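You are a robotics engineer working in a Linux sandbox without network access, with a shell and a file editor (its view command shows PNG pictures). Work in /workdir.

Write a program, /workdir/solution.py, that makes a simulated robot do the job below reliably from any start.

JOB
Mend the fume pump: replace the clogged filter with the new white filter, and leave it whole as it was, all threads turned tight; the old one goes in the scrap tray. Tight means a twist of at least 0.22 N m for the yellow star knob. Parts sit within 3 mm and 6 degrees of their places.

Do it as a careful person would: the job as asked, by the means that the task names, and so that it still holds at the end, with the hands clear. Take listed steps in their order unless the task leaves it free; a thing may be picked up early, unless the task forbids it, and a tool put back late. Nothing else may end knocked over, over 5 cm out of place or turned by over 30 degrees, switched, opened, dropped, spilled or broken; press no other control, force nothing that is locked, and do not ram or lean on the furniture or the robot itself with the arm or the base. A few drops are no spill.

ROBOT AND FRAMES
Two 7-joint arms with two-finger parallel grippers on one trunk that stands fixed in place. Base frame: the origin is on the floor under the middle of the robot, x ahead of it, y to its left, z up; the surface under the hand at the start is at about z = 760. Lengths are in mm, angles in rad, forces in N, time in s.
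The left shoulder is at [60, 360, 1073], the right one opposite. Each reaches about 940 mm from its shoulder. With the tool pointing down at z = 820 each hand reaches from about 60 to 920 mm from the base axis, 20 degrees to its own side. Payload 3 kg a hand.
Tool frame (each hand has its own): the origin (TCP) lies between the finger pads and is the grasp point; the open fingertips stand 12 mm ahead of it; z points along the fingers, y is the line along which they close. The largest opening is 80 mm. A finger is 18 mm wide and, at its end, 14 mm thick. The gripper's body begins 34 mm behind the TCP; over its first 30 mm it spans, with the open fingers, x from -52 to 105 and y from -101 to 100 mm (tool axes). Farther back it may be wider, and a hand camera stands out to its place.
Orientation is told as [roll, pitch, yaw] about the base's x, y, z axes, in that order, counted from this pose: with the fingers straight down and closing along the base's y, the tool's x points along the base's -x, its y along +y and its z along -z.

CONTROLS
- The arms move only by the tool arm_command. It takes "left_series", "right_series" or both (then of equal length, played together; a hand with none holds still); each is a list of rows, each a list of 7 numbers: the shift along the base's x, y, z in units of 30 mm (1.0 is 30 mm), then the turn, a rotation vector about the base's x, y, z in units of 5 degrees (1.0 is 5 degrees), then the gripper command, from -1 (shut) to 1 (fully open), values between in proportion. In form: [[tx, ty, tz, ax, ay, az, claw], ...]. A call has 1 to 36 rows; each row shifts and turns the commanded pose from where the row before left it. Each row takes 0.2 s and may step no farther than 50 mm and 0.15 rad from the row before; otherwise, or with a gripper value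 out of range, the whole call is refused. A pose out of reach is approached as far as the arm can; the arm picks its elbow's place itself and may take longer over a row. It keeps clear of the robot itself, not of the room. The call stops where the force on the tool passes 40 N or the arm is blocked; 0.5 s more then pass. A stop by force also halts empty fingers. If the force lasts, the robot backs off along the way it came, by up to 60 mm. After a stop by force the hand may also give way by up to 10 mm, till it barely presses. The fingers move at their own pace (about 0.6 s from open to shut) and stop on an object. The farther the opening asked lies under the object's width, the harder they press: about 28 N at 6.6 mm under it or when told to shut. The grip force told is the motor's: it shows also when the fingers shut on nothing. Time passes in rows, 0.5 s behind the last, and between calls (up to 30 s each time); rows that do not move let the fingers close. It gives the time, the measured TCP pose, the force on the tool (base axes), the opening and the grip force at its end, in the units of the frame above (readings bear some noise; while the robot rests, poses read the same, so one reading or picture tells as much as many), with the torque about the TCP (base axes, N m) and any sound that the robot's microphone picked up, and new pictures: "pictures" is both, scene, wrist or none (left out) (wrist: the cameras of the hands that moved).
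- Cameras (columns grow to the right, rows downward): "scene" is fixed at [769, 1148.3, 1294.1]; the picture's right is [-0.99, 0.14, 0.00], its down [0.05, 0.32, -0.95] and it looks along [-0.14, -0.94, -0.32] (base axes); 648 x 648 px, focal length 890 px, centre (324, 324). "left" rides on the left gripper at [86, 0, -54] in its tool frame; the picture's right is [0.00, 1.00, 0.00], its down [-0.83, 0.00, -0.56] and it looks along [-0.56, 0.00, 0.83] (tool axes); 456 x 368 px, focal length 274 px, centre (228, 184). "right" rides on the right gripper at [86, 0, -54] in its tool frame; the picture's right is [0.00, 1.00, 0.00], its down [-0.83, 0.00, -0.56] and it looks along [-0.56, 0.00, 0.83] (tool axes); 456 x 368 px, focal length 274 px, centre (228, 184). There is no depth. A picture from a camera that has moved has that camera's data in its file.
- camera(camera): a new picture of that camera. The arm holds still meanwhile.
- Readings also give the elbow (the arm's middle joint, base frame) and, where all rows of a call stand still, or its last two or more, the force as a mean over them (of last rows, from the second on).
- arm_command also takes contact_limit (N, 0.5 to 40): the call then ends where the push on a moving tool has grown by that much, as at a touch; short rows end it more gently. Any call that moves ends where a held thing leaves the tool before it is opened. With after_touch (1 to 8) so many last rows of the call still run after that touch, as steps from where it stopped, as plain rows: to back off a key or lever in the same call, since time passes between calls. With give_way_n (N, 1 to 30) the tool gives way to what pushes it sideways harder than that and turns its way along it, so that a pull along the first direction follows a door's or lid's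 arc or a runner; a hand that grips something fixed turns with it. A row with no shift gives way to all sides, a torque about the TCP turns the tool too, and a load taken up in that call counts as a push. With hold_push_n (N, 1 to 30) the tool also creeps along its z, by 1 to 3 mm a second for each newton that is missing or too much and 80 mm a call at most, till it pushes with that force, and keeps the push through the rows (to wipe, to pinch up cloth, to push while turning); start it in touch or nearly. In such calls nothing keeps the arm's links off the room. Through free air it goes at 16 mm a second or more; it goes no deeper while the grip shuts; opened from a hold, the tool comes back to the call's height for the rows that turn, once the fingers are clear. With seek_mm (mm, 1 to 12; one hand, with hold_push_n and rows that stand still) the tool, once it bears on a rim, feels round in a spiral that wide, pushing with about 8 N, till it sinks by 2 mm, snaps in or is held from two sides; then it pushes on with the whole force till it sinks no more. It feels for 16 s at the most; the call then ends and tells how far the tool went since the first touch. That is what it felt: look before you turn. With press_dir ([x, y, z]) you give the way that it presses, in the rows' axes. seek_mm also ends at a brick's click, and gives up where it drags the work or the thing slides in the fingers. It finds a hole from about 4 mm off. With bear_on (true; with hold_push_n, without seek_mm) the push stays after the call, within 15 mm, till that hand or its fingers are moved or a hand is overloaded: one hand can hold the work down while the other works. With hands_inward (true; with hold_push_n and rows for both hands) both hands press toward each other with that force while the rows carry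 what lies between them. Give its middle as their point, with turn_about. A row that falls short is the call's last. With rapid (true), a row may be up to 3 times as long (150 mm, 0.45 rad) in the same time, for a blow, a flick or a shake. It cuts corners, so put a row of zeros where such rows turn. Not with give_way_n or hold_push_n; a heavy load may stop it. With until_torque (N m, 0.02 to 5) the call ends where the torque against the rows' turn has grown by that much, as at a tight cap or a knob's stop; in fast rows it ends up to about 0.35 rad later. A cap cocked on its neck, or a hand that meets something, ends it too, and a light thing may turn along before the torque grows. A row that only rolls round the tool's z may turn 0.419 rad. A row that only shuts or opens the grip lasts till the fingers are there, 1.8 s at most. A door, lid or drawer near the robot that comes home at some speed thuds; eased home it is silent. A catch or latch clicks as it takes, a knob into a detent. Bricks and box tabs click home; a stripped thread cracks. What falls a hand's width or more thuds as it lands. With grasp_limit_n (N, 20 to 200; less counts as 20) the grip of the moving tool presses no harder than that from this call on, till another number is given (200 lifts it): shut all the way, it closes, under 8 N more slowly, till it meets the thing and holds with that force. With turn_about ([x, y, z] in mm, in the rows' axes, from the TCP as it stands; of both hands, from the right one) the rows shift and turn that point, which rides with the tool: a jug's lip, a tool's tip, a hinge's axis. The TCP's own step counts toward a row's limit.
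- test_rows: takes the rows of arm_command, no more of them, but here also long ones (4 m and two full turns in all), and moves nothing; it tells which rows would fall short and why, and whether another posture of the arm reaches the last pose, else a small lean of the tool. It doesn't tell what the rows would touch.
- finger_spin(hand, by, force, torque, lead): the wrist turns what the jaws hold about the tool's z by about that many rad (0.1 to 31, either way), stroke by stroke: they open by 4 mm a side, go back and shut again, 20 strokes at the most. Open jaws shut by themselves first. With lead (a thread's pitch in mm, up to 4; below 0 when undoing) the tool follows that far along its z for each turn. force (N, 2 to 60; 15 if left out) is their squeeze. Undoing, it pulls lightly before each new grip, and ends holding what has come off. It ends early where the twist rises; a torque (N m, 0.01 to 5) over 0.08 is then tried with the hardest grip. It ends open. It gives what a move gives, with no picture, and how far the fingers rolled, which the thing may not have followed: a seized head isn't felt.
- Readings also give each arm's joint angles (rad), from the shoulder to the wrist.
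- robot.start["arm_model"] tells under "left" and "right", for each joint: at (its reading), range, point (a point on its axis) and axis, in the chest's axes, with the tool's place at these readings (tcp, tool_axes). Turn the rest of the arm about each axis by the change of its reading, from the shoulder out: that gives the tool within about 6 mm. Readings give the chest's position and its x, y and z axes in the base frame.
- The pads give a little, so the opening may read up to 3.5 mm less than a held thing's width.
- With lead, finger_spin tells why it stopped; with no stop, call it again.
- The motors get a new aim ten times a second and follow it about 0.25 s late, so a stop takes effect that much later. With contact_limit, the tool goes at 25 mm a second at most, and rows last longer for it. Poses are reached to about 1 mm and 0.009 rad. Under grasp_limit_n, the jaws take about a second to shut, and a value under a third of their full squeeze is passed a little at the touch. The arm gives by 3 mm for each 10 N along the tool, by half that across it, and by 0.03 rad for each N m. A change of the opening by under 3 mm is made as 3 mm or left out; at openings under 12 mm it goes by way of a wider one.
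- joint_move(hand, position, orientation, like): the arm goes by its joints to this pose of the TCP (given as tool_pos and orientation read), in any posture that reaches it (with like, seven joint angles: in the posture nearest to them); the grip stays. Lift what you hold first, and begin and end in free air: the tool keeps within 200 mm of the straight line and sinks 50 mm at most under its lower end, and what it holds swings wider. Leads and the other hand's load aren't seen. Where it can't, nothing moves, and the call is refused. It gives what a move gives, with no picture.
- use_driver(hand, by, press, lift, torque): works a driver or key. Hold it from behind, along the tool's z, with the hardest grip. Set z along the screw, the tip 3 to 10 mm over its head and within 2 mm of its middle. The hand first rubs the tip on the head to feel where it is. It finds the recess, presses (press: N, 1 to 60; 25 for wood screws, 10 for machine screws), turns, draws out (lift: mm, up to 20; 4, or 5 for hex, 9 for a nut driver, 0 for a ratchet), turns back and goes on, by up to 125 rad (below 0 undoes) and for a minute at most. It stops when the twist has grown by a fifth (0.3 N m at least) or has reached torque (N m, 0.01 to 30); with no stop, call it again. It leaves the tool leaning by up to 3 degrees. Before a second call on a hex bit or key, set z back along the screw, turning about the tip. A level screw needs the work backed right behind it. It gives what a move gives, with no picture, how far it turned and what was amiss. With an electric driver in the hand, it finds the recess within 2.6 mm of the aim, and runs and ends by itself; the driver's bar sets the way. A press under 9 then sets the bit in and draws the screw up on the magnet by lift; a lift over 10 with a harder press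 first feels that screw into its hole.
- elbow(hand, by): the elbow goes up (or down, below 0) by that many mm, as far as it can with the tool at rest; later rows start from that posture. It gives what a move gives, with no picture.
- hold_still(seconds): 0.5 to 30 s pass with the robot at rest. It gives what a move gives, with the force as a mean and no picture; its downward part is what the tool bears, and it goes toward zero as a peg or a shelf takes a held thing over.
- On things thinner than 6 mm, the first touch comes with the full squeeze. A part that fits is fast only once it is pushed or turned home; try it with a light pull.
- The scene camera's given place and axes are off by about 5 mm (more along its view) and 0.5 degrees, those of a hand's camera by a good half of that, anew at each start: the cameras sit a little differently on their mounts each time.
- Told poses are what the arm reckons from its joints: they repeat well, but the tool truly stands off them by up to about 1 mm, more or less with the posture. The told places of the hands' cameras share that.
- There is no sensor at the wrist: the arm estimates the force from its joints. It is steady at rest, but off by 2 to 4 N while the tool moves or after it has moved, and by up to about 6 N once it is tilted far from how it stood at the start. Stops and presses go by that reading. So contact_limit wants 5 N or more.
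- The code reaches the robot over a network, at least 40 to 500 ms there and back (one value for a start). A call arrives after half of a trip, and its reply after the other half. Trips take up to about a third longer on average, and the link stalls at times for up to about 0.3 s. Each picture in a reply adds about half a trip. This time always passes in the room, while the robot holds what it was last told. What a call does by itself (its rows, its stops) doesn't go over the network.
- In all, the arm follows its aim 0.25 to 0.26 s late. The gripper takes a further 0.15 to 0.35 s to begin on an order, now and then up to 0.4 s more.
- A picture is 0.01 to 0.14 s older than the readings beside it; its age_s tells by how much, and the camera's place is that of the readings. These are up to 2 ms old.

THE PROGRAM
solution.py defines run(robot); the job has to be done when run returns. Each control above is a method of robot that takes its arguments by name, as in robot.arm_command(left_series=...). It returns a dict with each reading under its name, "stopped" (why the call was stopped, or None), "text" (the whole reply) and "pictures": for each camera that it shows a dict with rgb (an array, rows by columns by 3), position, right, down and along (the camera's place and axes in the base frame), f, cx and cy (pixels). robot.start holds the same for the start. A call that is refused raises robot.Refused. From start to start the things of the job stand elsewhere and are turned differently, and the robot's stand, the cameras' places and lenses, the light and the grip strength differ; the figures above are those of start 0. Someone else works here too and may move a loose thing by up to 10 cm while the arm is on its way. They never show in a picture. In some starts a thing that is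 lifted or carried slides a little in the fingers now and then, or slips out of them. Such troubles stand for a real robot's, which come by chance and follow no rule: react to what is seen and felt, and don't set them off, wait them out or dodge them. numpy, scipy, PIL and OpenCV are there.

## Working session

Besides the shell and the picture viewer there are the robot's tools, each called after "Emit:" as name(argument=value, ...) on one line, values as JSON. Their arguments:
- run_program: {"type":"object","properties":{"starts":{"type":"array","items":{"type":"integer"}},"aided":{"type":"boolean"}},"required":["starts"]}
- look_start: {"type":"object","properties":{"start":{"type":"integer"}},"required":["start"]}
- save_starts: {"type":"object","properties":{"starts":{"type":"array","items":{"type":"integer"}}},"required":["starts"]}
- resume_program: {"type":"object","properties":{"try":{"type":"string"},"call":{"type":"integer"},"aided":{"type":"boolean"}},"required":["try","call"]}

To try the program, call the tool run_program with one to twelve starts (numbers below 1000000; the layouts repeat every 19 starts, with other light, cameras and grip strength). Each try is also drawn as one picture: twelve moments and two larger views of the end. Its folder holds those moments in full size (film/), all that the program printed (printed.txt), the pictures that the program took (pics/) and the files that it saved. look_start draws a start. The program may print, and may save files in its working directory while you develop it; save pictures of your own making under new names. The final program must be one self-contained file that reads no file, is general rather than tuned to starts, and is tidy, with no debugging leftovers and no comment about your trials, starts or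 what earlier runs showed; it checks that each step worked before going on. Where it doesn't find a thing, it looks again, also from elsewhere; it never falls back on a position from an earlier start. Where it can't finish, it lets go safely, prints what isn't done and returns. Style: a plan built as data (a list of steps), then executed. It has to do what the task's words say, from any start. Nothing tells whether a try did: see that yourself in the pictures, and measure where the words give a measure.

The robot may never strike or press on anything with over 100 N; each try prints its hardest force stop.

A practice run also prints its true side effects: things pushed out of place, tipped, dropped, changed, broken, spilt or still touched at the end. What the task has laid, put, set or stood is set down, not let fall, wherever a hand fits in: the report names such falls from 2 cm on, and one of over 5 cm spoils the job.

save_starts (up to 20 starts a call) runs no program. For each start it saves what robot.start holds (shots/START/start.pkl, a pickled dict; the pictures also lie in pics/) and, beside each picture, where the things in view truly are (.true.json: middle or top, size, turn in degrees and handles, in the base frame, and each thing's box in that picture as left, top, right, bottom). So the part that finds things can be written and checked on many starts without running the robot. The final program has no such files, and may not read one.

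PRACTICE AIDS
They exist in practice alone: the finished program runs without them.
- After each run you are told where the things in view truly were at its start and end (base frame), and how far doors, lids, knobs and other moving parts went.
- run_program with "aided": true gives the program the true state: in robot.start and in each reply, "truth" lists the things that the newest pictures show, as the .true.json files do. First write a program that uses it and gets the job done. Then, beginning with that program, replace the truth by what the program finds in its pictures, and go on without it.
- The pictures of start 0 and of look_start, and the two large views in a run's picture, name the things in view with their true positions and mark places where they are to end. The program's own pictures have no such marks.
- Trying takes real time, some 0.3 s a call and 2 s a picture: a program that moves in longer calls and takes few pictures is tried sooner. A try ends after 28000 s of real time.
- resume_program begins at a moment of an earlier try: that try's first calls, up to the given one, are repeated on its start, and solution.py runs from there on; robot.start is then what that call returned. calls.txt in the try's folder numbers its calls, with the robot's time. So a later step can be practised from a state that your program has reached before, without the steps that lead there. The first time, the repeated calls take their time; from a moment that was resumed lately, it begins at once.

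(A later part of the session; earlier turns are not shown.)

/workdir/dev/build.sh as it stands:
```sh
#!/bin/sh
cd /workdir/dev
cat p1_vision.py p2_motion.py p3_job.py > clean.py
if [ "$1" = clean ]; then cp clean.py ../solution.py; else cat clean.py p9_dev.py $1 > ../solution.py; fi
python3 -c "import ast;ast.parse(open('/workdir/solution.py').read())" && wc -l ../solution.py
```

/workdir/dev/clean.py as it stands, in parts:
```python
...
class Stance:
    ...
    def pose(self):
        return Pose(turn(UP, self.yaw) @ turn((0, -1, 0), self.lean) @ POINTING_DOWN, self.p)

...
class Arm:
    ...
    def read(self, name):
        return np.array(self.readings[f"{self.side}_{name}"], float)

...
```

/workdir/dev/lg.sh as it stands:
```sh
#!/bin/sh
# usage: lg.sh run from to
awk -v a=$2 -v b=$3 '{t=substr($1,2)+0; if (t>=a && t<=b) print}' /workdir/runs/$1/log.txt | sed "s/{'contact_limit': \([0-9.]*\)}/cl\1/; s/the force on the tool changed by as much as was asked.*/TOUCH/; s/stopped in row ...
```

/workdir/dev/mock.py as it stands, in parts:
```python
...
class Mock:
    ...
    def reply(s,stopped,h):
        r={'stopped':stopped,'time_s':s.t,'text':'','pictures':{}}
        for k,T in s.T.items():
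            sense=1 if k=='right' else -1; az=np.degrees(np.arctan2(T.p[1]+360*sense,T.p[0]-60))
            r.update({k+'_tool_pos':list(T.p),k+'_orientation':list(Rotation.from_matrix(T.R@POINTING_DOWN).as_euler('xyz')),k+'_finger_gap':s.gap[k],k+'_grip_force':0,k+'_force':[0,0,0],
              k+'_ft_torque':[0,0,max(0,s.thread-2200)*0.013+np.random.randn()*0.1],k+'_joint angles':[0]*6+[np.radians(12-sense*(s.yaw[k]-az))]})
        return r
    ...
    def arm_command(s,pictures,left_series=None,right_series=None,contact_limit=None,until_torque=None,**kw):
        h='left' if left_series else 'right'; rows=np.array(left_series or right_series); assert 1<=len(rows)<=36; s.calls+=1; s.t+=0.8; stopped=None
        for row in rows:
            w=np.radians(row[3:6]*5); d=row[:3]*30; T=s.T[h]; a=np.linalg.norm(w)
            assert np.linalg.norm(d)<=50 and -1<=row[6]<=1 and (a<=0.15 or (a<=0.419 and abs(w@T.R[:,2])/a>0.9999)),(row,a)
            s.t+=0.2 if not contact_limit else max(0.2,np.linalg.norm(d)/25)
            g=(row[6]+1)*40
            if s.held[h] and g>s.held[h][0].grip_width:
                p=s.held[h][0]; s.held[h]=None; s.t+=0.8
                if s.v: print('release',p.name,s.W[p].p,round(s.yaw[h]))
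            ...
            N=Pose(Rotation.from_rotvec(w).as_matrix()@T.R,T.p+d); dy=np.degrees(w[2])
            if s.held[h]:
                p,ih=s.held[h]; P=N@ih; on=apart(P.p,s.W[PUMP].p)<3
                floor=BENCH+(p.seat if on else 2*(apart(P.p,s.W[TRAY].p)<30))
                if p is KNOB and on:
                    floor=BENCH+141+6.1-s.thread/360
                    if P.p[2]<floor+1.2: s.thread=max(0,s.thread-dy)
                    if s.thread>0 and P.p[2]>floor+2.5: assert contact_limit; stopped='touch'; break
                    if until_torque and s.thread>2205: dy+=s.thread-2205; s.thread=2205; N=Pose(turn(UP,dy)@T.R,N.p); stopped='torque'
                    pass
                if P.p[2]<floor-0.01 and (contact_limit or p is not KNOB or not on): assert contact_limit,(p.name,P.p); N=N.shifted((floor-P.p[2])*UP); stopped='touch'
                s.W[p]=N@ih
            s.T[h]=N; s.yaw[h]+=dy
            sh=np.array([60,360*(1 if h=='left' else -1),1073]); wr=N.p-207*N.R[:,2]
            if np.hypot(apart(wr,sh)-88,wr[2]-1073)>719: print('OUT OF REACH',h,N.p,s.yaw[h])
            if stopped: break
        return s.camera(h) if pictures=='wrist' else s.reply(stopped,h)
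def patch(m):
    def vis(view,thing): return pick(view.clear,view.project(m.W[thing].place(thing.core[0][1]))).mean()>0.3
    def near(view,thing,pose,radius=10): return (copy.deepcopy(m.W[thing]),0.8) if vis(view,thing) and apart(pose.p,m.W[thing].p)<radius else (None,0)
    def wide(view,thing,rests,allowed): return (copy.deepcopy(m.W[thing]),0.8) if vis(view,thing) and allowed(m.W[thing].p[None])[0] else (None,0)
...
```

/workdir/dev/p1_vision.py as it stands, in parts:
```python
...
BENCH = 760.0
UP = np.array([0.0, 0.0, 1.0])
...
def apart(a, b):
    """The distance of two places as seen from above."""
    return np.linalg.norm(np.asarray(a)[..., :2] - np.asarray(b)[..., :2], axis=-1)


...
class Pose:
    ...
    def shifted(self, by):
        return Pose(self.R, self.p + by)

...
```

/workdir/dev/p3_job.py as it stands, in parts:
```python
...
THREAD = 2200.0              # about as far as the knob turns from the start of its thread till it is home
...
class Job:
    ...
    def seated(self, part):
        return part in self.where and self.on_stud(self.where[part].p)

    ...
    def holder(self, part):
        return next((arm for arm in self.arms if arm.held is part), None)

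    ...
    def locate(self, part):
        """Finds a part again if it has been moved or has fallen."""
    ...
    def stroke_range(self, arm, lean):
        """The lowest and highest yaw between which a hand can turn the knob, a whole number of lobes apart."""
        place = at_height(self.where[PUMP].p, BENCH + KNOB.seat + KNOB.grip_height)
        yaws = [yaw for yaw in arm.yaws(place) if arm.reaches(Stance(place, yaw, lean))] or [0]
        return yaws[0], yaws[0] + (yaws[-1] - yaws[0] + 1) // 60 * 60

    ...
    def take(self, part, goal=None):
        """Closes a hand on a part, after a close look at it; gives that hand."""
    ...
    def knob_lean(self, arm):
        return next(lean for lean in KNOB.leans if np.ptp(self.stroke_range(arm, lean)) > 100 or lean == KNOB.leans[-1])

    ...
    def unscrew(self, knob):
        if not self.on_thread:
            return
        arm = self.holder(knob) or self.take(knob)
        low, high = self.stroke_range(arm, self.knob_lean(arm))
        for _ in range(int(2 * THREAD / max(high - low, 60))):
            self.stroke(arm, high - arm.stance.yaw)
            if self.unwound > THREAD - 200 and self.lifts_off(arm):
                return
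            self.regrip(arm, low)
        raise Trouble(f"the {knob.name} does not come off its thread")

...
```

```bash
cd /workdir/dev; python3 - <<'EOF'
s=open('p3_job.py').read()
s=s.replace('''        if not self.on_thread:
            return
        arm = self.holder(knob) or self.take(knob)
        low, high = self.stroke_range(arm, self.knob_lean(arm))
        for _''','''        self.locate(knob)
        if not self.holder(knob) and not self.seated(knob):
            self.on_thread, self.unwound = False, THREAD
            return
        arm = self.holder(knob) or self.take(knob)
        low, high = self.stroke_range(arm, self.knob_lean(arm))
        for _''')
open('p3_job.py','w').write(s)
s=open('mock.py').read()
s=s.replace("                    pass\n","                    if kw.get('give_way_n') or kw.get('hold_push_n'): N=N.shifted((BENCH+141+6.1-s.thread/360-P.p[2])*UP); P=N@ih; floor=-1\n")
s=s.replace("np.random.randn()*0.1]","np.random.randn()*0.1+0.05]").replace("*0.013","*0.01").replace("*.013","*.01")
s=s.replace("if until_torque and s.thread>2205: dy+=s.thread-2205; s.thread=2205;","if until_torque and s.thread>max(2200,th0)+45: dy+=s.thread-2245; s.thread=2245;").replace("s.t+=0.8; stopped=None","s.t+=0.8; stopped=None; th0=s.thread")
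s=s.replace("return (copy.deepcopy(m.W[thing]),0.8) if vis(view,thing) and apart(pose.p,m.W[thing].p)<radius","return (copy.deepcopy(m.W[thing]),0.8) if vis(view,thing) and apart(pose.p,m.W[thing].p)<radius")
open('mock.py','w').write(s)
EOF
./build.sh; OMP_NUM_THREADS=1 python3 mock.py 0 1 3 8 9 10 11 12 14 16 2>&1 | cut -c1-260
```

```text
1255 ../solution.py
The pump is mended.
0 [735.  20.] t=536 calls=248 pics=39 tq=0.52 fir(-54,-176)y18l30 dir(-90,-295)y8l0 cor(-55,-455)y-7l0 knr(10,-295)y7l0
The pump is mended.
1 [635.  20.] t=539 calls=255 pics=39 tq=0.56 fir(-71,-126)y27l30 dir(-90,-250)y15l0 cor(-50,-410)y-3l0 knr(0,-245)y13l0
The pump is mended.
3 [585.  20.] t=525 calls=244 pics=39 tq=0.52 fir(-96,-115)y32l30 dir(50,-230)y15l0 cor(15,-405)y-3l0 knr(-35,-240)y16l0
The pump is mended.
8 [685.  20.] t=533 calls=247 pics=39 tq=0.48 fir(48,-210)y34l30 dir(-80,-200)y18l0 cor(10,-460)y-7l0 knr(-55,-300)y8l0
The pump is mended.
9 [785.  20.] t=780 calls=318 pics=39 tq=0.44 fir(-1,-122)y60l30 dir(50,-240)y-40l15 cor(15,-410)y-2l15 knr(-45,-250)y11l15
The pump is mended.
10 [785. -80.] t=531 calls=245 pics=39 tq=0.44 fir(-93,-177)y9l30 dir(30,-155)y69l0 cor(-50,-420)y-12l0 knr(15,-260)y2l0
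The pump is mended.
11 [635. -80.] t=530 calls=246 pics=39 tq=0.56 fir(6,-136)y54l30 dir(50,-255)y2l0 cor(15,-420)y-13l0 knr(-50,-260)y2l0
The pump is mended.
12 [735. -80.] t=530 calls=245 pics=39 tq=0.56 fir(39,-150)y40l30 dir(50,-250)y2l0 cor(10,-410)y-11l0 knr(-55,-250)y3l0
The pump is mended.
14 [685. -30.] t=530 calls=246 pics=39 tq=0.44 fir(-53,-112)y31l30 dir(-85,-235)y10l0 cor(-50,-410)y-8l0 knr(0,-245)y8l0
The pump is mended.
16 [635. -30.] t=532 calls=247 pics=39 tq=0.48 fir(23,-165)y45l30 dir(50,-275)y5l0 cor(10,-435)y-10l0 knr(-55,-275)y6l0
```

Emit:
run_program(starts=[0,9,19,22,101,102,103,105,106,107], aided=true)

```text
start 0: the program ran to its end; ended at 505 s after 247 calls; force stops 0; side effects: none; picture: runs/012_start0/film.png
truly, at the start (base frame, mm): white filter middle [681.0, -156.0, 782.0], turned 121.0 degrees; clamp disc middle [735.0, 20.0, 877.0], turned -90.0 degrees; clear cover middle [735.0, 20.0, 861.0], turned -90.0 degrees; yellow star knob middle [735.0, 20.0, 912.0], turned -90.0 degrees; clogged filter middle [735.0, 20.0, 848.0], turned -90.0 degrees; scrap tray top [765.0, 265.0, 762.0], turned -90.0 degrees; marker pen middle [865.0, -300.0, 769.0], turned -94.0 degrees; hex key middle [865.0, -140.0, 762.0], turned -85.0 degrees; fume pump middle [735.0, 57.0, 836.0], turned -90.0 degrees; pasted lamp board middle [930.0, -280.0, 762.0], turned -98.0 degrees
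truly, at the end (base frame, mm): white filter middle [734.0, 18.0, 848.0], turned 131.0 degrees; clamp disc middle [735.0, 19.0, 877.0], turned -63.0 degrees; clear cover middle [735.0, 19.0, 860.0], turned -91.0 degrees; yellow star knob middle [734.0, 18.0, 912.0], turned 17.0 degrees; clogged filter middle [774.0, 265.0, 784.0], turned -71.0 degrees; scrap tray top [765.0, 265.0, 762.0], turned -90.0 degrees
truly, parts that move: parts scale tare button slides from 0 (shut) to 2 (open) mm: -0 at the start, -0 to -0 on the way, -0 at the end; cell tester button slides from 0 (shut) to 7 (open) mm: -0 at the start, -0 to -0 on the way, -0 at the end; reflow plate dial turns from 0 (shut) to 120 (open) degrees: 0 at the start, 0 to 0 on the way, 0 at the end; cell tester contact slides from 0 (shut) to 7 (open) mm: -0 at the start, -0 to -0 on the way, -0 at the end
[505] The pump is mended.

start 9: the program ran to its end; ended at 822 s after 337 calls; force stops 0; side effects: none; picture: runs/012_start9/film.png
truly, at the start (base frame, mm): white filter middle [784.0, -102.0, 782.0], turned -153.0 degrees; clamp disc middle [785.0, 20.0, 877.0], turned -90.0 degrees; clear cover middle [785.0, 20.0, 861.0], turned -90.0 degrees; yellow star knob middle [785.0, 20.0, 912.0], turned -90.0 degrees; clogged filter middle [785.0, 20.0, 848.0], turned -90.0 degrees; scrap tray top [815.0, 265.0, 762.0], turned -90.0 degrees
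truly, at the end (base frame, mm): white filter middle [782.0, 13.0, 848.0], turned -155.0 degrees; clamp disc middle [782.0, 14.0, 877.0], turned -93.0 degrees; clear cover middle [782.0, 14.0, 860.0], turned -102.0 degrees; yellow star knob middle [783.0, 13.0, 912.0], turned -100.0 degrees; clogged filter middle [822.0, 268.0, 784.0], turned -74.0 degrees; scrap tray top [815.0, 265.0, 762.0], turned -90.0 degrees
truly, parts that move: parts scale tare button slides from 0 (shut) to 2 (open) mm: -0 at the start, -0 to -0 on the way, -0 at the end; cell tester button slides from 0 (shut) to 7 (open) mm: -0 at the start, -0 to -0 on the way, -0 at the end; reflow plate dial turns from 0 (shut) to 120 (open) degrees: 0 at the start, 0 to 0 on the way, 0 at the end; cell tester contact slides from 0 (shut) to 7 (open) mm: -0 at the start, -0 to -0 on the way, -0 at the end
[522] Trouble with the step 'screw the knob on tight': the yellow star knob has not caught the thread.
[822] The pump is mended.

start 19: the program ran to its end; ended at 529 s after 253 calls; force stops 0; side effects: none; picture: runs/012_start19/film.png
truly, at the start (base frame, mm): white filter middle [681.0, -156.0, 782.0], turned 121.0 degrees; clamp disc middle [735.0, 20.0, 877.0], turned -90.0 degrees; clear cover middle [735.0, 20.0, 861.0], turned -90.0 degrees; yellow star knob middle [735.0, 20.0, 912.0], turned -90.0 degrees; clogged filter middle [735.0, 20.0, 848.0], turned -90.0 degrees; scrap tray top [765.0, 265.0, 762.0], turned -90.0 degrees
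truly, at the end (base frame, mm): white filter middle [732.0, 18.0, 848.0], turned 130.0 degrees; clamp disc middle [732.0, 18.0, 877.0], turned -70.0 degrees; clear cover middle [732.0, 18.0, 860.0], turned -94.0 degrees; yellow star knob middle [732.0, 18.0, 912.0], turned 6.0 degrees; clogged filter middle [773.0, 265.0, 784.0], turned -74.0 degrees; scrap tray top [765.0, 265.0, 762.0], turned -90.0 degrees
truly, parts that move: parts scale tare button slides from 0 (shut) to 2 (open) mm: -0 at the start, -0 to -0 on the way, -0 at the end; cell tester button slides from 0 (shut) to 7 (open) mm: -0 at the start, -0 to -0 on the way, -0 at the end; reflow plate dial turns from 0 (shut) to 120 (open) degrees: 0 at the start, 0 to 0 on the way, 0 at the end; cell tester contact slides from 0 (shut) to 7 (open) mm: -0 at the start, -0 to -0 on the way, -0 at the end
[529] The pump is mended.

start 22: the program ran to its end; ended at 595 s after 262 calls; force stops 0; side effects: none; picture: runs/012_start22/film.png
truly, at the start (base frame, mm): white filter middle [489.0, -95.0, 782.0], turned 102.0 degrees; clamp disc middle [585.0, 20.0, 877.0], turned -90.0 degrees; clear cover middle [585.0, 20.0, 861.0], turned -90.0 degrees; yellow star knob middle [585.0, 20.0, 912.0], turned -90.0 degrees; clogged filter middle [585.0, 20.0, 848.0], turned -90.0 degrees; scrap tray top [615.0, 265.0, 762.0], turned -90.0 degrees; scrap tray middle [615.0, 265.0, 770.0], turned -90.0 degrees; hex key middle [715.0, -140.0, 762.0], turned -85.0 degrees; fume pump middle [585.0, 57.0, 836.0], turned -90.0 degrees; marker pen middle [715.0, -300.0, 769.0], turned -94.0 degrees; pasted lamp board middle [780.0, -280.0, 762.0], turned -98.0 degrees
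truly, at the end (base frame, mm): white filter middle [589.0, 18.0, 848.0], turned 108.0 degrees; clamp disc middle [589.0, 18.0, 877.0], turned -82.0 degrees; clear cover middle [589.0, 18.0, 860.0], turned -102.0 degrees; yellow star knob middle [589.0, 17.0, 912.0], turned 35.0 degrees; clogged filter middle [624.0, 263.0, 784.0], turned -67.0 degrees; scrap tray top [615.0, 265.0, 762.0], turned -90.0 degrees; scrap tray middle [615.0, 265.0, 770.0], turned -90.0 degrees; parts scale tare button middle [734.0, 405.0, 779.0], slid to -0.0 (shut 0.0, open 2.0); aa battery middle [736.0, -516.0, 767.0], turned -104.0 degrees
truly, parts that move: parts scale tare button slides from 0 (shut) to 2 (open) mm: -0 at the start, -0 to -0 on the way, -0 at the end; cell tester button slides from 0 (shut) to 7 (open) mm: -0 at the start, -0 to -0 on the way, -0 at the end; reflow plate dial turns from 0 (shut) to 120 (open) degrees: 0 at the start, 0 to 0 on the way, 0 at the end; cell tester contact slides from 0 (shut) to 7 (open) mm: -0 at the start, -0 to -0 on the way, -0 at the end
[294] Trouble with the step 'put the clogged filter in the scrap tray': the scrap tray is not under the clogged filter.
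[595] The pump is mended.

start 101: the program ran to its end; ended at 517 s after 262 calls; force stops 0; side effects: none; picture: runs/012_start101/film.png
truly, at the start (base frame, mm): white filter middle [729.0, -105.0, 782.0], turned 22.0 degrees; clamp disc middle [735.0, 20.0, 877.0], turned -90.0 degrees; clear cover middle [735.0, 20.0, 861.0], turned -90.0 degrees; yellow star knob middle [735.0, 20.0, 912.0], turned -90.0 degrees; clogged filter middle [735.0, 20.0, 848.0], turned -90.0 degrees; scrap tray top [765.0, 265.0, 762.0], turned -90.0 degrees; scrap tray middle [765.0, 265.0, 770.0], turned -90.0 degrees; fume pump middle [735.0, 57.0, 836.0], turned -90.0 degrees; cross screwdriver middle [875.0, 260.0, 772.0], turned -87.0 degrees; parts scale tare button middle [884.0, 405.0, 779.0], slid to -0.0 (shut 0.0, open 2.0)
truly, at the end (base frame, mm): white filter middle [733.0, 18.0, 848.0], turned 38.0 degrees; clamp disc middle [733.0, 17.0, 877.0], turned -25.0 degrees; clear cover middle [733.0, 17.0, 860.0], turned -92.0 degrees; yellow star knob middle [733.0, 17.0, 912.0], turned 21.0 degrees; clogged filter middle [773.0, 264.0, 784.0], turned -71.0 degrees; scrap tray top [765.0, 265.0, 762.0], turned -90.0 degrees
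truly, parts that move: parts scale tare button slides from 0 (shut) to 2 (open) mm: -0 at the start, -0 to -0 on the way, -0 at the end; cell tester button slides from 0 (shut) to 7 (open) mm: -0 at the start, -0 to -0 on the way, -0 at the end; reflow plate dial turns from 0 (shut) to 120 (open) degrees: 0 at the start, 0 to 0 on the way, 0 at the end; cell tester contact slides from 0 (shut) to 7 (open) mm: -0 at the start, -0 to -0 on the way, -0 at the end
[250] Trouble with the step 'put the clogged filter in the scrap tray': the scrap tray is not under the clogged filter.
[517] The pump is mended.

start 102: the program ran to its end; ended at 501 s after 251 calls; force stops 0; side effects: none; picture: runs/012_start102/film.png
truly, at the start (base frame, mm): white filter middle [658.0, -251.0, 782.0], turned 43.0 degrees; clamp disc middle [635.0, 20.0, 877.0], turned -90.0 degrees; clear cover middle [635.0, 20.0, 861.0], turned -90.0 degrees; yellow star knob middle [635.0, 20.0, 912.0], turned -90.0 degrees; clogged filter middle [635.0, 20.0, 848.0], turned -90.0 degrees; scrap tray top [665.0, 265.0, 762.0], turned -90.0 degrees; scrap tray middle [665.0, 265.0, 770.0], turned -90.0 degrees; cross screwdriver middle [775.0, 260.0, 772.0], turned -87.0 degrees; fume pump middle [635.0, 57.0, 836.0], turned -90.0 degrees; notebook middle [1060.0, 180.0, 1126.0], turned -90.0 degrees; parts scale tare button middle [784.0, 405.0, 779.0], slid to -0.0 (shut 0.0, open 2.0); pliers middle [842.0, 270.0, 768.0], turned -96.0 degrees; nut middle [797.0, 131.0, 765.0], turned -90.0 degrees
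truly, at the end (base frame, mm): white filter middle [636.0, 17.0, 848.0], turned 76.0 degrees; clamp disc middle [637.0, 17.0, 877.0], turned -81.0 degrees; clear cover middle [637.0, 17.0, 860.0], turned -90.0 degrees; yellow star knob middle [637.0, 17.0, 912.0], turned -26.0 degrees; clogged filter middle [675.0, 265.0, 784.0], turned -68.0 degrees; scrap tray top [665.0, 265.0, 762.0], turned -90.0 degrees
truly, parts that move: parts scale tare button slides from 0 (shut) to 2 (open) mm: -0 at the start, -0 to -0 on the way, -0 at the end; cell tester button slides from 0 (shut) to 7 (open) mm: -0 at the start, -0 to -0 on the way, -0 at the end; cell tester contact slides from 0 (shut) to 7 (open) mm: -0 at the start, -0 to -0 on the way, -0 at the end; reflow plate dial turns from 0 (shut) to 120 (open) degrees: 0 at the start, 0 to 0 on the way, 0 at the end
[249] Trouble with the step 'put the clogged filter in the scrap tray': the scrap tray is not under the clogged filter.
[501] The pump is mended.

start 103: the program ran to its end; ended at 503 s after 245 calls; force stops 0; side effects: none; picture: runs/012_start103/film.png
truly, at the start (base frame, mm): white filter middle [733.0, -190.0, 782.0], turned 110.0 degrees; clamp disc middle [685.0, 20.0, 877.0], turned -90.0 degrees; clear cover middle [685.0, 20.0, 861.0], turned -90.0 degrees; yellow star knob middle [685.0, 20.0, 912.0], turned -90.0 degrees; clogged filter middle [685.0, 20.0, 848.0], turned -90.0 degrees; scrap tray top [715.0, 265.0, 762.0], turned -90.0 degrees; fume pump middle [685.0, 57.0, 836.0], turned -90.0 degrees; hex key middle [815.0, -140.0, 762.0], turned -85.0 degrees; marker pen middle [815.0, -300.0, 769.0], turned -94.0 degrees; scrap tray middle [715.0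, 265.0, 770.0], turned -90.0 degrees; magnifying glass middle [1030.0, -60.0, 1129.0], turned -90.0 degrees
truly, at the end (base frame, mm): white filter middle [685.0, 17.0, 848.0], turned 106.0 degrees; clamp disc middle [685.0, 18.0, 877.0], turned -88.0 degrees; clear cover middle [685.0, 17.0, 860.0], turned -91.0 degrees; yellow star knob middle [685.0, 18.0, 912.0], turned 27.0 degrees; clogged filter middle [725.0, 264.0, 784.0], turned -69.0 degrees; scrap tray top [715.0, 265.0, 762.0], turned -90.0 degrees
truly, parts that move: parts scale tare button slides from 0 (shut) to 2 (open) mm: -0 at the start, -0 to -0 on the way, -0 at the end; cell tester button slides from 0 (shut) to 7 (open) mm: -0 at the start, -0 to -0 on the way, -0 at the end; reflow plate dial turns from 0 (shut) to 120 (open) degrees: 0 at the start, 0 to 0 on the way, 0 at the end; cell tester contact slides from 0 (shut) to 7 (open) mm: -0 at the start, -0 to -0 on the way, -0 at the end
[503] The pump is mended.

start 105: the program ran to its end; ended at 769 s after 324 calls; force stops 0; side effects: none; picture: runs/012_start105/film.png
truly, at the start (base frame, mm): white filter middle [692.0, -257.0, 782.0], turned -141.0 degrees; clamp disc middle [785.0, -80.0, 877.0], turned -90.0 degrees; clear cover middle [785.0, -80.0, 861.0], turned -90.0 degrees; yellow star knob middle [785.0, -80.0, 912.0], turned -90.0 degrees; clogged filter middle [785.0, -80.0, 848.0], turned -90.0 degrees; scrap tray top [815.0, 165.0, 762.0], turned -90.0 degrees; scrap tray middle [815.0, 165.0, 770.0], turned -90.0 degrees
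truly, at the end (base frame, mm): white filter middle [785.0, -94.0, 848.0], turned -138.0 degrees; clamp disc middle [785.0, -94.0, 877.0], turned -141.0 degrees; clear cover middle [785.0, -94.0, 860.0], turned -100.0 degrees; yellow star knob middle [785.0, -94.0, 912.0], turned 0.0 degrees; clogged filter middle [823.0, 163.0, 784.0], turned -73.0 degrees; scrap tray top [815.0, 165.0, 762.0], turned -90.0 degrees
truly, parts that move: parts scale tare button slides from 0 (shut) to 2 (open) mm: -0 at the start, -0 to -0 on the way, -0 at the end; cell tester button slides from 0 (shut) to 7 (open) mm: -0 at the start, -0 to -0 on the way, -0 at the end; reflow plate dial turns from 0 (shut) to 120 (open) degrees: 0 at the start, 0 to 0 on the way, 0 at the end
[383] Trouble with the step 'put the clamp disc back': the clamp disc does not go down the stud to its seat.
[435] Trouble with the step 'put the clamp disc back': the clamp disc does not go down the stud to its seat.
[486] Trouble with the step 'put the clamp disc back': the clamp disc does not go down the stud to its seat.
[768] The pump is mended.

start 106: the program ran to its end; ended at 538 s after 252 calls; force stops 0; side effects: none; picture: runs/012_start106/film.png
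truly, at the start (base frame, mm): white filter middle [641.0, -216.0, 782.0], turned -8.0 degrees; clamp disc middle [635.0, -80.0, 877.0], turned -90.0 degrees; clear cover middle [635.0, -80.0, 861.0], turned -90.0 degrees; yellow star knob middle [635.0, -80.0, 912.0], turned -90.0 degrees; clogged filter middle [635.0, -80.0, 848.0], turned -90.0 degrees; scrap tray top [665.0, 165.0, 762.0], turned -90.0 degrees; scrap tray middle [665.0, 165.0, 770.0], turned -90.0 degrees; cross screwdriver middle [775.0, 160.0, 772.0], turned -87.0 degrees; fume pump middle [635.0, -43.0, 836.0], turned -90.0 degrees; parts scale tare button middle [784.0, 305.0, 779.0], slid to -0.0 (shut 0.0, open 2.0); sticky notes middle [990.0, 240.0, 1125.0], turned -90.0 degrees; pliers middle [842.0, 170.0, 768.0], turned -96.0 degrees; nut middle [802.0, 16.0, 765.0], turned -70.0 degrees; magnifying glass middle [980.0, -160.0, 1129.0], turned -90.0 degrees
truly, at the end (base frame, mm): white filter middle [634.0, -81.0, 848.0], turned 9.0 degrees; clamp disc middle [634.0, -81.0, 877.0], turned -28.0 degrees; clear cover middle [634.0, -81.0, 860.0], turned -91.0 degrees; yellow star knob middle [634.0, -82.0, 912.0], turned 22.0 degrees; clogged filter middle [671.0, 166.0, 784.0], turned -70.0 degrees; scrap tray top [665.0, 165.0, 762.0], turned -90.0 degrees
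truly, parts that move: parts scale tare button slides from 0 (shut) to 2 (open) mm: -0 at the start, -0 to -0 on the way, -0 at the end; cell tester button slides from 0 (shut) to 7 (open) mm: -0 at the start, -0 to -0 on the way, -0 at the end; reflow plate dial turns from 0 (shut) to 120 (open) degrees: 0 at the start, 0 to 0 on the way, 0 at the end; cell tester contact slides from 0 (shut) to 7 (open) mm: -0 at the start, -0 to -0 on the way, -0 at the end
[538] The pump is mended.

start 107: the program ran to its end; ended at 518 s after 253 calls; force stops 0; side effects: none; picture: runs/012_start107/film.png
truly, at the start (base frame, mm): white filter middle [774.0, -229.0, 782.0], turned 152.0 degrees; clamp disc middle [735.0, -80.0, 877.0], turned -90.0 degrees; clear cover middle [735.0, -80.0, 861.0], turned -90.0 degrees; yellow star knob middle [735.0, -80.0, 912.0], turned -90.0 degrees; clogged filter middle [735.0, -80.0, 848.0], turned -90.0 degrees; scrap tray top [765.0, 165.0, 762.0], turned -90.0 degrees; scrap tray middle [765.0, 165.0, 770.0], turned -90.0 degrees; fume pump middle [735.0, -43.0, 836.0], turned -90.0 degrees
truly, at the end (base frame, mm): white filter middle [734.0, -82.0, 848.0], turned 133.0 degrees; clamp disc middle [735.0, -81.0, 877.0], turned -35.0 degrees; clear cover middle [734.0, -82.0, 860.0], turned -90.0 degrees; yellow star knob middle [735.0, -82.0, 912.0], turned -5.0 degrees; clogged filter middle [772.0, 167.0, 784.0], turned -72.0 degrees; scrap tray top [765.0, 165.0, 762.0], turned -90.0 degrees
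truly, parts that move: parts scale tare button slides from 0 (shut) to 2 (open) mm: -0 at the start, -0 to -0 on the way, -0 at the end; cell tester button slides from 0 (shut) to 7 (open) mm: -0 at the start, -0 to -0 on the way, -0 at the end; reflow plate dial turns from 0 (shut) to 120 (open) degrees: 0 at the start, 0 to 0 on the way, 0 at the end; cell tester contact slides from 0 (shut) to 7 (open) mm: -0 at the start, -0 to -0 on the way, -0 at the end
[518] The pump is mended.
```

```bash
cd /workdir/dev; for s in 0 9 19 22 101 102 103 105 106 107; do echo "== $s: $(grep -a "until_torque" ../runs/012_start$s/log.txt | tail -16 | sed 's/.* T \([-0-9.]*\) gap \([0-9.]*\) \(.\?\).*/\1\3/' | tr '\n' ' ') gap $(grep -a until_torque ../runs/012_start$s/log.txt | tail -1 | sed 's/.*gap //' | cut -c1-5)"; grep -a "seek_near fume" ../runs/012_start$s/log.txt | sed 's/.*TRUE[(old)]* //; s/\.0//g; s/tilt//; s/yaw //' | uniq | tr '\n' '|' | cut -c1-300; echo; done; ./lg.sh 012_start0 395 510 160 | cut -c1-160
```

```text
== 0: -0.07  0.03  0.04  -0.12  0.0  0.08  -0.02  -0.07  0.16  -0.18s 0.28  0.08  -0.19s 0.6  0.62  0.71   gap 30.8 
[735, 57, 836] -90  0|[735, 56, 836] -90  0|[735, 55, 836] -91  0|

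== 9: -0.02  0.01  0.04  0.06  0.03  0.07  -0.24s 0.26  0.18  0.43  -0.14s -0.26s 0.43  0.46  0.44s 0.29   gap 31.0 
[785, 57, 836] -90  0|[784, 56, 836] -91  0|[790, 50, 836] -101  0|

== 19: -0.07  0.0  -0.04  -0.06  0.17  0.0  -0.04  -0.11s 0.01  0.32  0.22  0.25  0.39  0.4  0.4  0.57   gap 30.9 
[735, 57, 836] -90  0|[735, 56, 836] -90  0|[734, 55, 836] -93  0|

== 22: 0.01  0.06  0.08  0.13  0.23  0.25  0.0  0.33  0.44  0.41  0.48  0.53  0.44  0.3  0.33  0.61   gap 30.7 
[585, 57, 836] -90  0|[588, 54, 836] -88  0|

== 101: 0.02  -0.22  -0.07  0.13  0.12  0.21  0.14  0.31  0.13  0.06  0.35  0.13  0.39  0.36  0.46  0.62   gap 30.6 
[735, 57, 836] -90  0|[735, 56, 836] -90  0|[735, 54, 836] -93  0|

== 102: -0.14  -0.01  -0.21  -0.05  -0.13  0.01  0.1  0.23  -0.17s 0.24  0.28  0.28  0.39  0.24  0.42  0.51   gap 30.8 
[635, 57, 836] -90  0|[635, 56, 836] -90  0|[637, 54, 836] -90  0|

== 103: 0.08  0.06  0.11  0.22  0.15  0.2  0.07  0.09  0.06  0.12  0.24  0.04  0.42  0.54  0.66  0.56   gap 30.8 
[685, 57, 836] -90  0|[685, 56, 836] -90  0|[685, 55, 836] -91  0|

== 105: 0.03  -0.15  0.02  -0.08  0.01  -0.01  0.1  0.09  0.21  0.1  -0.51s -0.52s -0.24s 0.46  0.6  0.82   gap 30.8 
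[785, -43, 836] -90  0|[786, -44, 836] -90  0|[791, -58, 836] -99  0|

== 106: -0.14  -0.03  -0.16  -0.08  0.02  -0.01s -0.17  -0.2  -0.03  0.03  -0.1  -0.12s 0.27  0.47  0.43  0.6   gap 30.7 
[635, -43, 836] -90  0|[635, -45, 836] -91  0|

== 107: -0.01  -0.12  -0.03  0.0  -0.09  -0.01  -0.03  -0.09  -0.03  -0.04  0.28  0.25  0.22  0.27  0.66  0.67   gap 30.7 
[735, -43, 836] -90  0|[735, -45, 836] -91  0|

[396.1 #182] r 12 [735.6,19.4,923.6] [ 0.1 0.1 -160.4] F [0.1,-0.1,1.5] T 0.02 gap 48.0 
[397.8 #183] r 1 [735.7,19.5,923.6] [ 0.1 0.1 -160.6] F [-0.8,0.5,0.3] T 0.05 gap 30.8 
[401.5 #184] r 12 {'give_way_n': 2,'until_torque': 0.35} [734.5,20.0,922.9] [ 0.2 -0.2 -40.7] F [0.4,2.0,0.5] T -0.06 gap 30.8 
[402.7 #185] r 1 [734.9,18.6,924.2] [ 0.3 -0.3 -40.4] F [0.5,0.6,-0.4] T -0.03 gap 47.6 
[405.7 #186] r 12 [735.6,18.8,923.6] [ 0.2 0.1 -160.2] F [0.2,0.0,0.0] T -0.1 gap 47.6 
[407.6 #187] r 1 [734.9,19.3,923.2] [ 0.2 -0.1 -160.5] F [-1.8,-0.1,0.2] T -0.01 gap 30.8 
[411.9 #188] r 12 {'give_way_n': 2,'until_torque': 0.35} [735.2,19.4,922.9] [ 0.1 -0.1 -40.5] F [-0.8,0.0,0.0] T 0.07 gap 30.8 
[413.1 #189] r 1 [735.5,20.4,923.9] [ 0.1 -0.1 -40.4] F [-0.2,0.0,-0.6] T 0.03 gap 47.8 
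[416.1 #190] r 12 [734.9,19.3,922.2] [ 0.2 -0.1 -160.1] F [-0.9,-0.4,0.7] T 0.0 gap 47.8 
[417.8 #191] r 1 [734.9,19.0,922.0] [ 0.1 -0.1 -160.5] F [-2.0,-4.6,0.9] T 0.02 gap 30.8 
[421.6 #192] r 12 {'give_way_n': 2,'until_torque': 0.35} [735.2,19.2,921.7] [ 0.3 -0.1 -40.5] F [-0.7,-0.2,-0.1] T 0.14 gap 30.8 
[422.8 #193] r 1 [735.1,19.4,922.6] [ 0.3 -0.1 -40.5] F [-0.3,-0.4,0.4] T 0.02 gap 47.6 
[425.8 #194] r 12 [734.2,19.4,921.5] [ 0.1 0.2 -160.3] F [0.0,-0.8,0.8] T 0.1 gap 47.6 
[427.5 #195] r 1 [734.5,19.1,921.6] [ 0.1 0.2 -160.5] F [-1.5,-2.9,1.1] T 0.13 gap 30.8 
[431.2 #196] r 12 {'give_way_n': 2,'until_torque': 0.35} [735.4,18.7,921.2] [ 0.2 0.1 -41.2] F [-1.9,-2.4,1.5] T -0.13 gap 30.8 
[432.4 #197] r 1 [735.7,20.0,921.2] [ 0.2 0.1 -40.7] F [-0.8,-1.0,0.9] T -0.07 gap 47.6 
[435.4 #198] r 12 [735.3,20.2,920.5] [ 0. 0.1 -160.3] F [0.2,-0.7,0.9] T -0.1 gap 47.6 
[437.1 #199] r 1 [734.9,19.1,920.7] [ 0. -0.2 -160.6] F [-2.5,-3.8,0.1] T -0.13 gap 30.8 
[442.9 #200] r 12 {'give_way_n': 2,'until_torque': 0.35} [734.9,19.1,920.0] [ -0.2 0. -40.2] F [-1.2,-1.5,1.1] T 0.02 gap 30.8 
[444.1 #201] r 1 [734.9,19.8,921.1] [ -0.6 -0.3 -40.3] F [0.2,-0.8,0.0] T -0.06 gap 47.6 
[447.1 #202] r 12 [734.9,19.3,919.7] [ -0.4 -0.4 -159.6] F [-0.8,0.3,0.5] T -0.03 gap 47.6 
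[448.8 #203] r 1 [735.0,18.9,919.9] [ -0.1 -0.1 -160.2] F [-2.5,-0.9,1.9] T -0.08 gap 30.8 
[449.9 #204] r 2 {'give_way_n': 2,'until_torque': 0.35} [735.0,18.8,919.9] [ -0.1 -0.1 179.3] F [-0.5,-1.0,0.5] T -0.09 gap 30.8 
[450.9 #205] r 2 {'give_way_n': 2,'until_torque': 0.35} [735.0,18.8,919.9] [ -0.1 -0.1 159.2] F [0.5,0.0,-0.2] T -0.02 gap 30.8 
[451.9 #206] r 2 {'give_way_n': 2,'until_torque': 0.35} [735.0,18.8,919.8] [ -0.1 -0.1 139.3] F [-3.4,-2.2,1.2] T 0.02 gap 30.8 
[452.9 #207] r 2 {'give_way_n': 2,'until_torque': 0.35} [734.9,18.8,919.8] [ -0.2 -0.1 119.2] F [1.6,-0.2,0.6] T 0.08 gap 30.8 
[454.2 #208] r 2 {'give_way_n': 2,'until_torque': 0.35} [735.0,18.8,919.7] [-0.1 -0.1 99.2] F [-2.6,-3.6,0.6] T 0.13 gap 30.8 
[455.4 #209] r 2 {'give_way_n': 2,'until_torque': 0.35} [734.8,18.8,919.7] [-0.2 -0.1 79.3] F [4.0,0.6,0.8] T 0.08 gap 30.8 
[456.5 #210] r 2 {'give_way_n': 2,'until_torque': 0.35} [734.9,18.8,919.7] [-0.2 0. 74.4] F [-1.0,-0.5,0.6] T 0.13 gap 30.8 row2 TORQUE
[457.5 #211] r 2 {'give_way_n': 2,'until_torque': 0.35} [734.8,18.8,919.6] [-0.2 0. 70.4] F [0.4,-0.6,1.3] T 0.06 gap 30.8 
[458.6 #212] r 2 {'give_way_n': 2,'until_torque': 0.35} [734.8,18.8,919.6] [-0.1 0. 50.4] F [-3.2,-1.4,0.2] T -0.06 gap 30.8 
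[459.6 #213] r 2 {'give_way_n': 2,'until_torque': 0.35} [734.8,18.8,919.5] [ 0. -0.1 30.4] F [-1.2,0.0,0.1] T -0.03 gap 30.8 
[460.6 #214] r 2 {'give_way_n': 2,'until_torque': 0.35} [734.8,18.9,919.5] [ 0. -0.1 10.4] F [0.6,-0.1,1.1] T -0.09 gap 30.8 
[461.6 #215] r 2 {'give_way_n': 2,'until_torque': 0.35} [734.8,18.9,919.4] [ 0. -0.1 -9.7] F [0.4,-0.1,0.3] T 0.09 gap 30.8 
[462.7 #216] r 2 {'give_way_n': 2,'until_torque': 0.35} [734.8,19.0,919.4] [ 0. 0. -29.5] F [0.3,-0.6,1.1] T 0.02 gap 30.8 
[463.7 #217] r 2 {'give_way_n': 2,'until_torque': 0.35} [734.8,19.0,919.4] [ 0. 0. -40.8] F [-0.3,-0.1,0.1] T -0.05 gap 30.8 
[464.9 #218] r 1 [734.8,19.0,919.3] [ 0. 0. -40.7] F [-0.8,0.0,0.1] T -0.02 gap 47.6 
[467.9 #219] r 12 [735.3,18.8,919.5] [ 0.3 0.1 -160.2] F [-0.5,-0.2,1.4] T -0.02 gap 47.6 
[469.9 #220] r 1 [734.8,18.8,919.3] [ 0.3 0. -160.5] F [0.0,-0.4,0.3] T -0.02 gap 30.8 
[470.9 #221] r 2 {'give_way_n': 2,'until_torque': 0.35} [734.8,18.8,919.3] [ 0.3 0. 179.4] F [-1.3,0.0,1.3] T 0.04 gap 30.8 
[472.0 #222] r 2 {'give_way_n': 2,'until_torque': 0.35} [734.8,18.8,919.2] [ 0.2 0. 159.1] F [2.4,1.1,-1.2] T -0.03 gap 30.8 
[473.0 #223] r 2 {'give_way_n': 2,'until_torque': 0.35} [734.8,18.9,919.2] [ 0.2 0.1 139.1] F [1.8,-0.3,0.1] T 0.02 gap 30.8 
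[474.1 #224] r 2 {'give_way_n': 2,'until_torque': 0.35} [734.9,19.2,919.0] [ 0.2 0. 119. ] F [-0.1,-0.3,0.7] T 0.06 gap 30.8 
[475.1 #225] r 2 {'give_way_n': 2,'until_torque': 0.35} [734.9,19.2,919.0] [ 0.1 0. 99.3] F [0.9,-1.1,1.9] T -0.07 gap 30.8 
[476.1 #226] r 2 {'give_way_n': 2,'until_torque': 0.35} [734.9,19.2,918.9] [ 0.1 0. 79.5] F [-2.6,0.3,1.6] T 0.03 gap 30.8 
[477.2 #227] r 2 {'give_way_n': 2,'until_torque': 0.35} [734.9,19.2,918.9] [ 0.1 0. 59.1] F [1.2,2.4,0.0] T 0.04 gap 30.8 
[478.2 #228] r 2 {'give_way_n': 2,'until_torque': 0.35} [734.9,19.2,918.8] [ 0.1 0.1 39.2] F [-1.2,-2.3,0.4] T -0.12 gap 30.8 
[479.2 #229] r 2 {'give_way_n': 2,'until_torque': 0.35} [734.9,19.2,918.8] [ 0. 0.1 19.2] F [-1.8,-2.2,0.7] T 0.0 gap 30.8 
[480.3 #230] r 2 {'give_way_n': 2,'until_torque': 0.35} [734.9,19.2,918.7] [ 0.1 0.1 -0.5] F [0.1,-0.4,1.7] T 0.08 gap 30.8 
[481.3 #231] r 2 {'give_way_n': 2,'until_torque': 0.35} [734.9,19.2,918.7] [ 0. 0.1 -20.6] F [-2.9,-2.8,0.8] T -0.02 gap 30.8 
[482.3 #232] r 2 {'give_way_n': 2,'until_torque': 0.35} [734.9,19.2,918.6] [ 0.1 0.1 -40.6] F [-0.4,-1.1,0.7] T -0.07 gap 30.8 
[483.5 #233] r 1 [734.9,19.2,918.6] [ 0.1 0.1 -40.7] F [-0.3,-0.4,0.6] T -0.17 gap 47.6 
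[486.7 #234] r 12 [735.3,19.5,918.5] [ 0.1 -0.5 -160.4] F [0.2,0.0,-0.1] T 0.02 gap 47.6 
[488.4 #235] r 1 [735.5,19.1,918.8] [ 0.1 -0.4 -160.6] F [-0.5,-2.0,1.6] T 0.0 gap 30.8 
[489.4 #236] r 2 {'give_way_n': 2,'until_torque': 0.35} [735.5,18.9,918.8] [ 0.1 -0.5 179.5] F [-0.2,0.3,0.1] T 0.16 gap 30.8 
[490.6 #237] r 2 {'give_way_n': 2,'until_torque': 0.35} [735.5,18.7,918.8] [ -0.1 -0.1 166. ] F [1.6,0.7,0.6] T -0.18 gap 30.8 row2 TORQUE
[491.6 #238] r 2 {'give_way_n': 2,'until_torque': 0.35} [735.5,18.7,918.8] [ 0. 0. 162.7] F [2.7,1.9,0.7] T 0.28 gap 30.8 
[492.6 #239] r 2 {'give_way_n': 2,'until_torque': 0.35} [735.5,18.6,918.8] [ 0. 0. 159.1] F [-1.9,-3.0,2.3] T 0.08 gap 30.8 
[493.9 #240] r 2 {'give_way_n': 2,'until_torque': 0.35} [735.4,18.4,918.8] [ -0.2 0. 146.8] F [-1.0,-0.1,1.7] T -0.19 gap 30.8 row2 TORQUE
[494.9 #241] r 2 {'give_way_n': 2,'until_torque': 0.35} [735.3,18.3,918.7] [ -0.1 0. 144.3] F [-0.8,-1.0,0.6] T 0.6 gap 30.8 
[495.9 #242] r 2 {'give_way_n': 2,'until_torque': 0.35} [735.2,18.2,918.7] [ -0.1 0. 140.3] F [1.6,1.0,0.5] T 0.62 gap 30.8 
[496.9 #243] r 2 {'give_way_n': 2,'until_torque': 0.35} [735.0,18.1,918.7] [ 0.1 0.1 136.4] F [-0.7,0.2,4.1] T 0.71 gap 30.8 
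[498.1 #244] r 1 [735.6,17.9,918.6] [ 0. 0.3 135.5] F [0.7,-0.3,0.3] T 0.04 gap 47.8 
[499.1 #245] r 2 [735.4,18.2,964.3] [ -0.2 0.4 135.5] F [-1.0,-0.5,-0.5] T 0.0 gap 47.8 
[499.9 #246] pic 38 right [735.4,18.2,964.1] gap 47.8
[499.9 #246] seek_near fume pump [734.5 18.6 835.5] head -1 tilt 0.0 r=0.73 (0.0s) TRUE [735.0,55.0,836.0] yaw -91.0 tilt 0
[499.9 #246] seek_near knob [736.1 17. 911.7] head -162 tilt 0.0 r=0.64 (0.2s) TRUE [734.0,18.0,912.0] yaw 17.0 tilt 0
[504.7 #247] r 19 [429.6,-479.9,1089.0] [-0.2 0. -0.8] F [0.6,-0.4,-0.3] T -0.06 gap 47.8 
[504.7 #247] PRINT The pump is mended.
```

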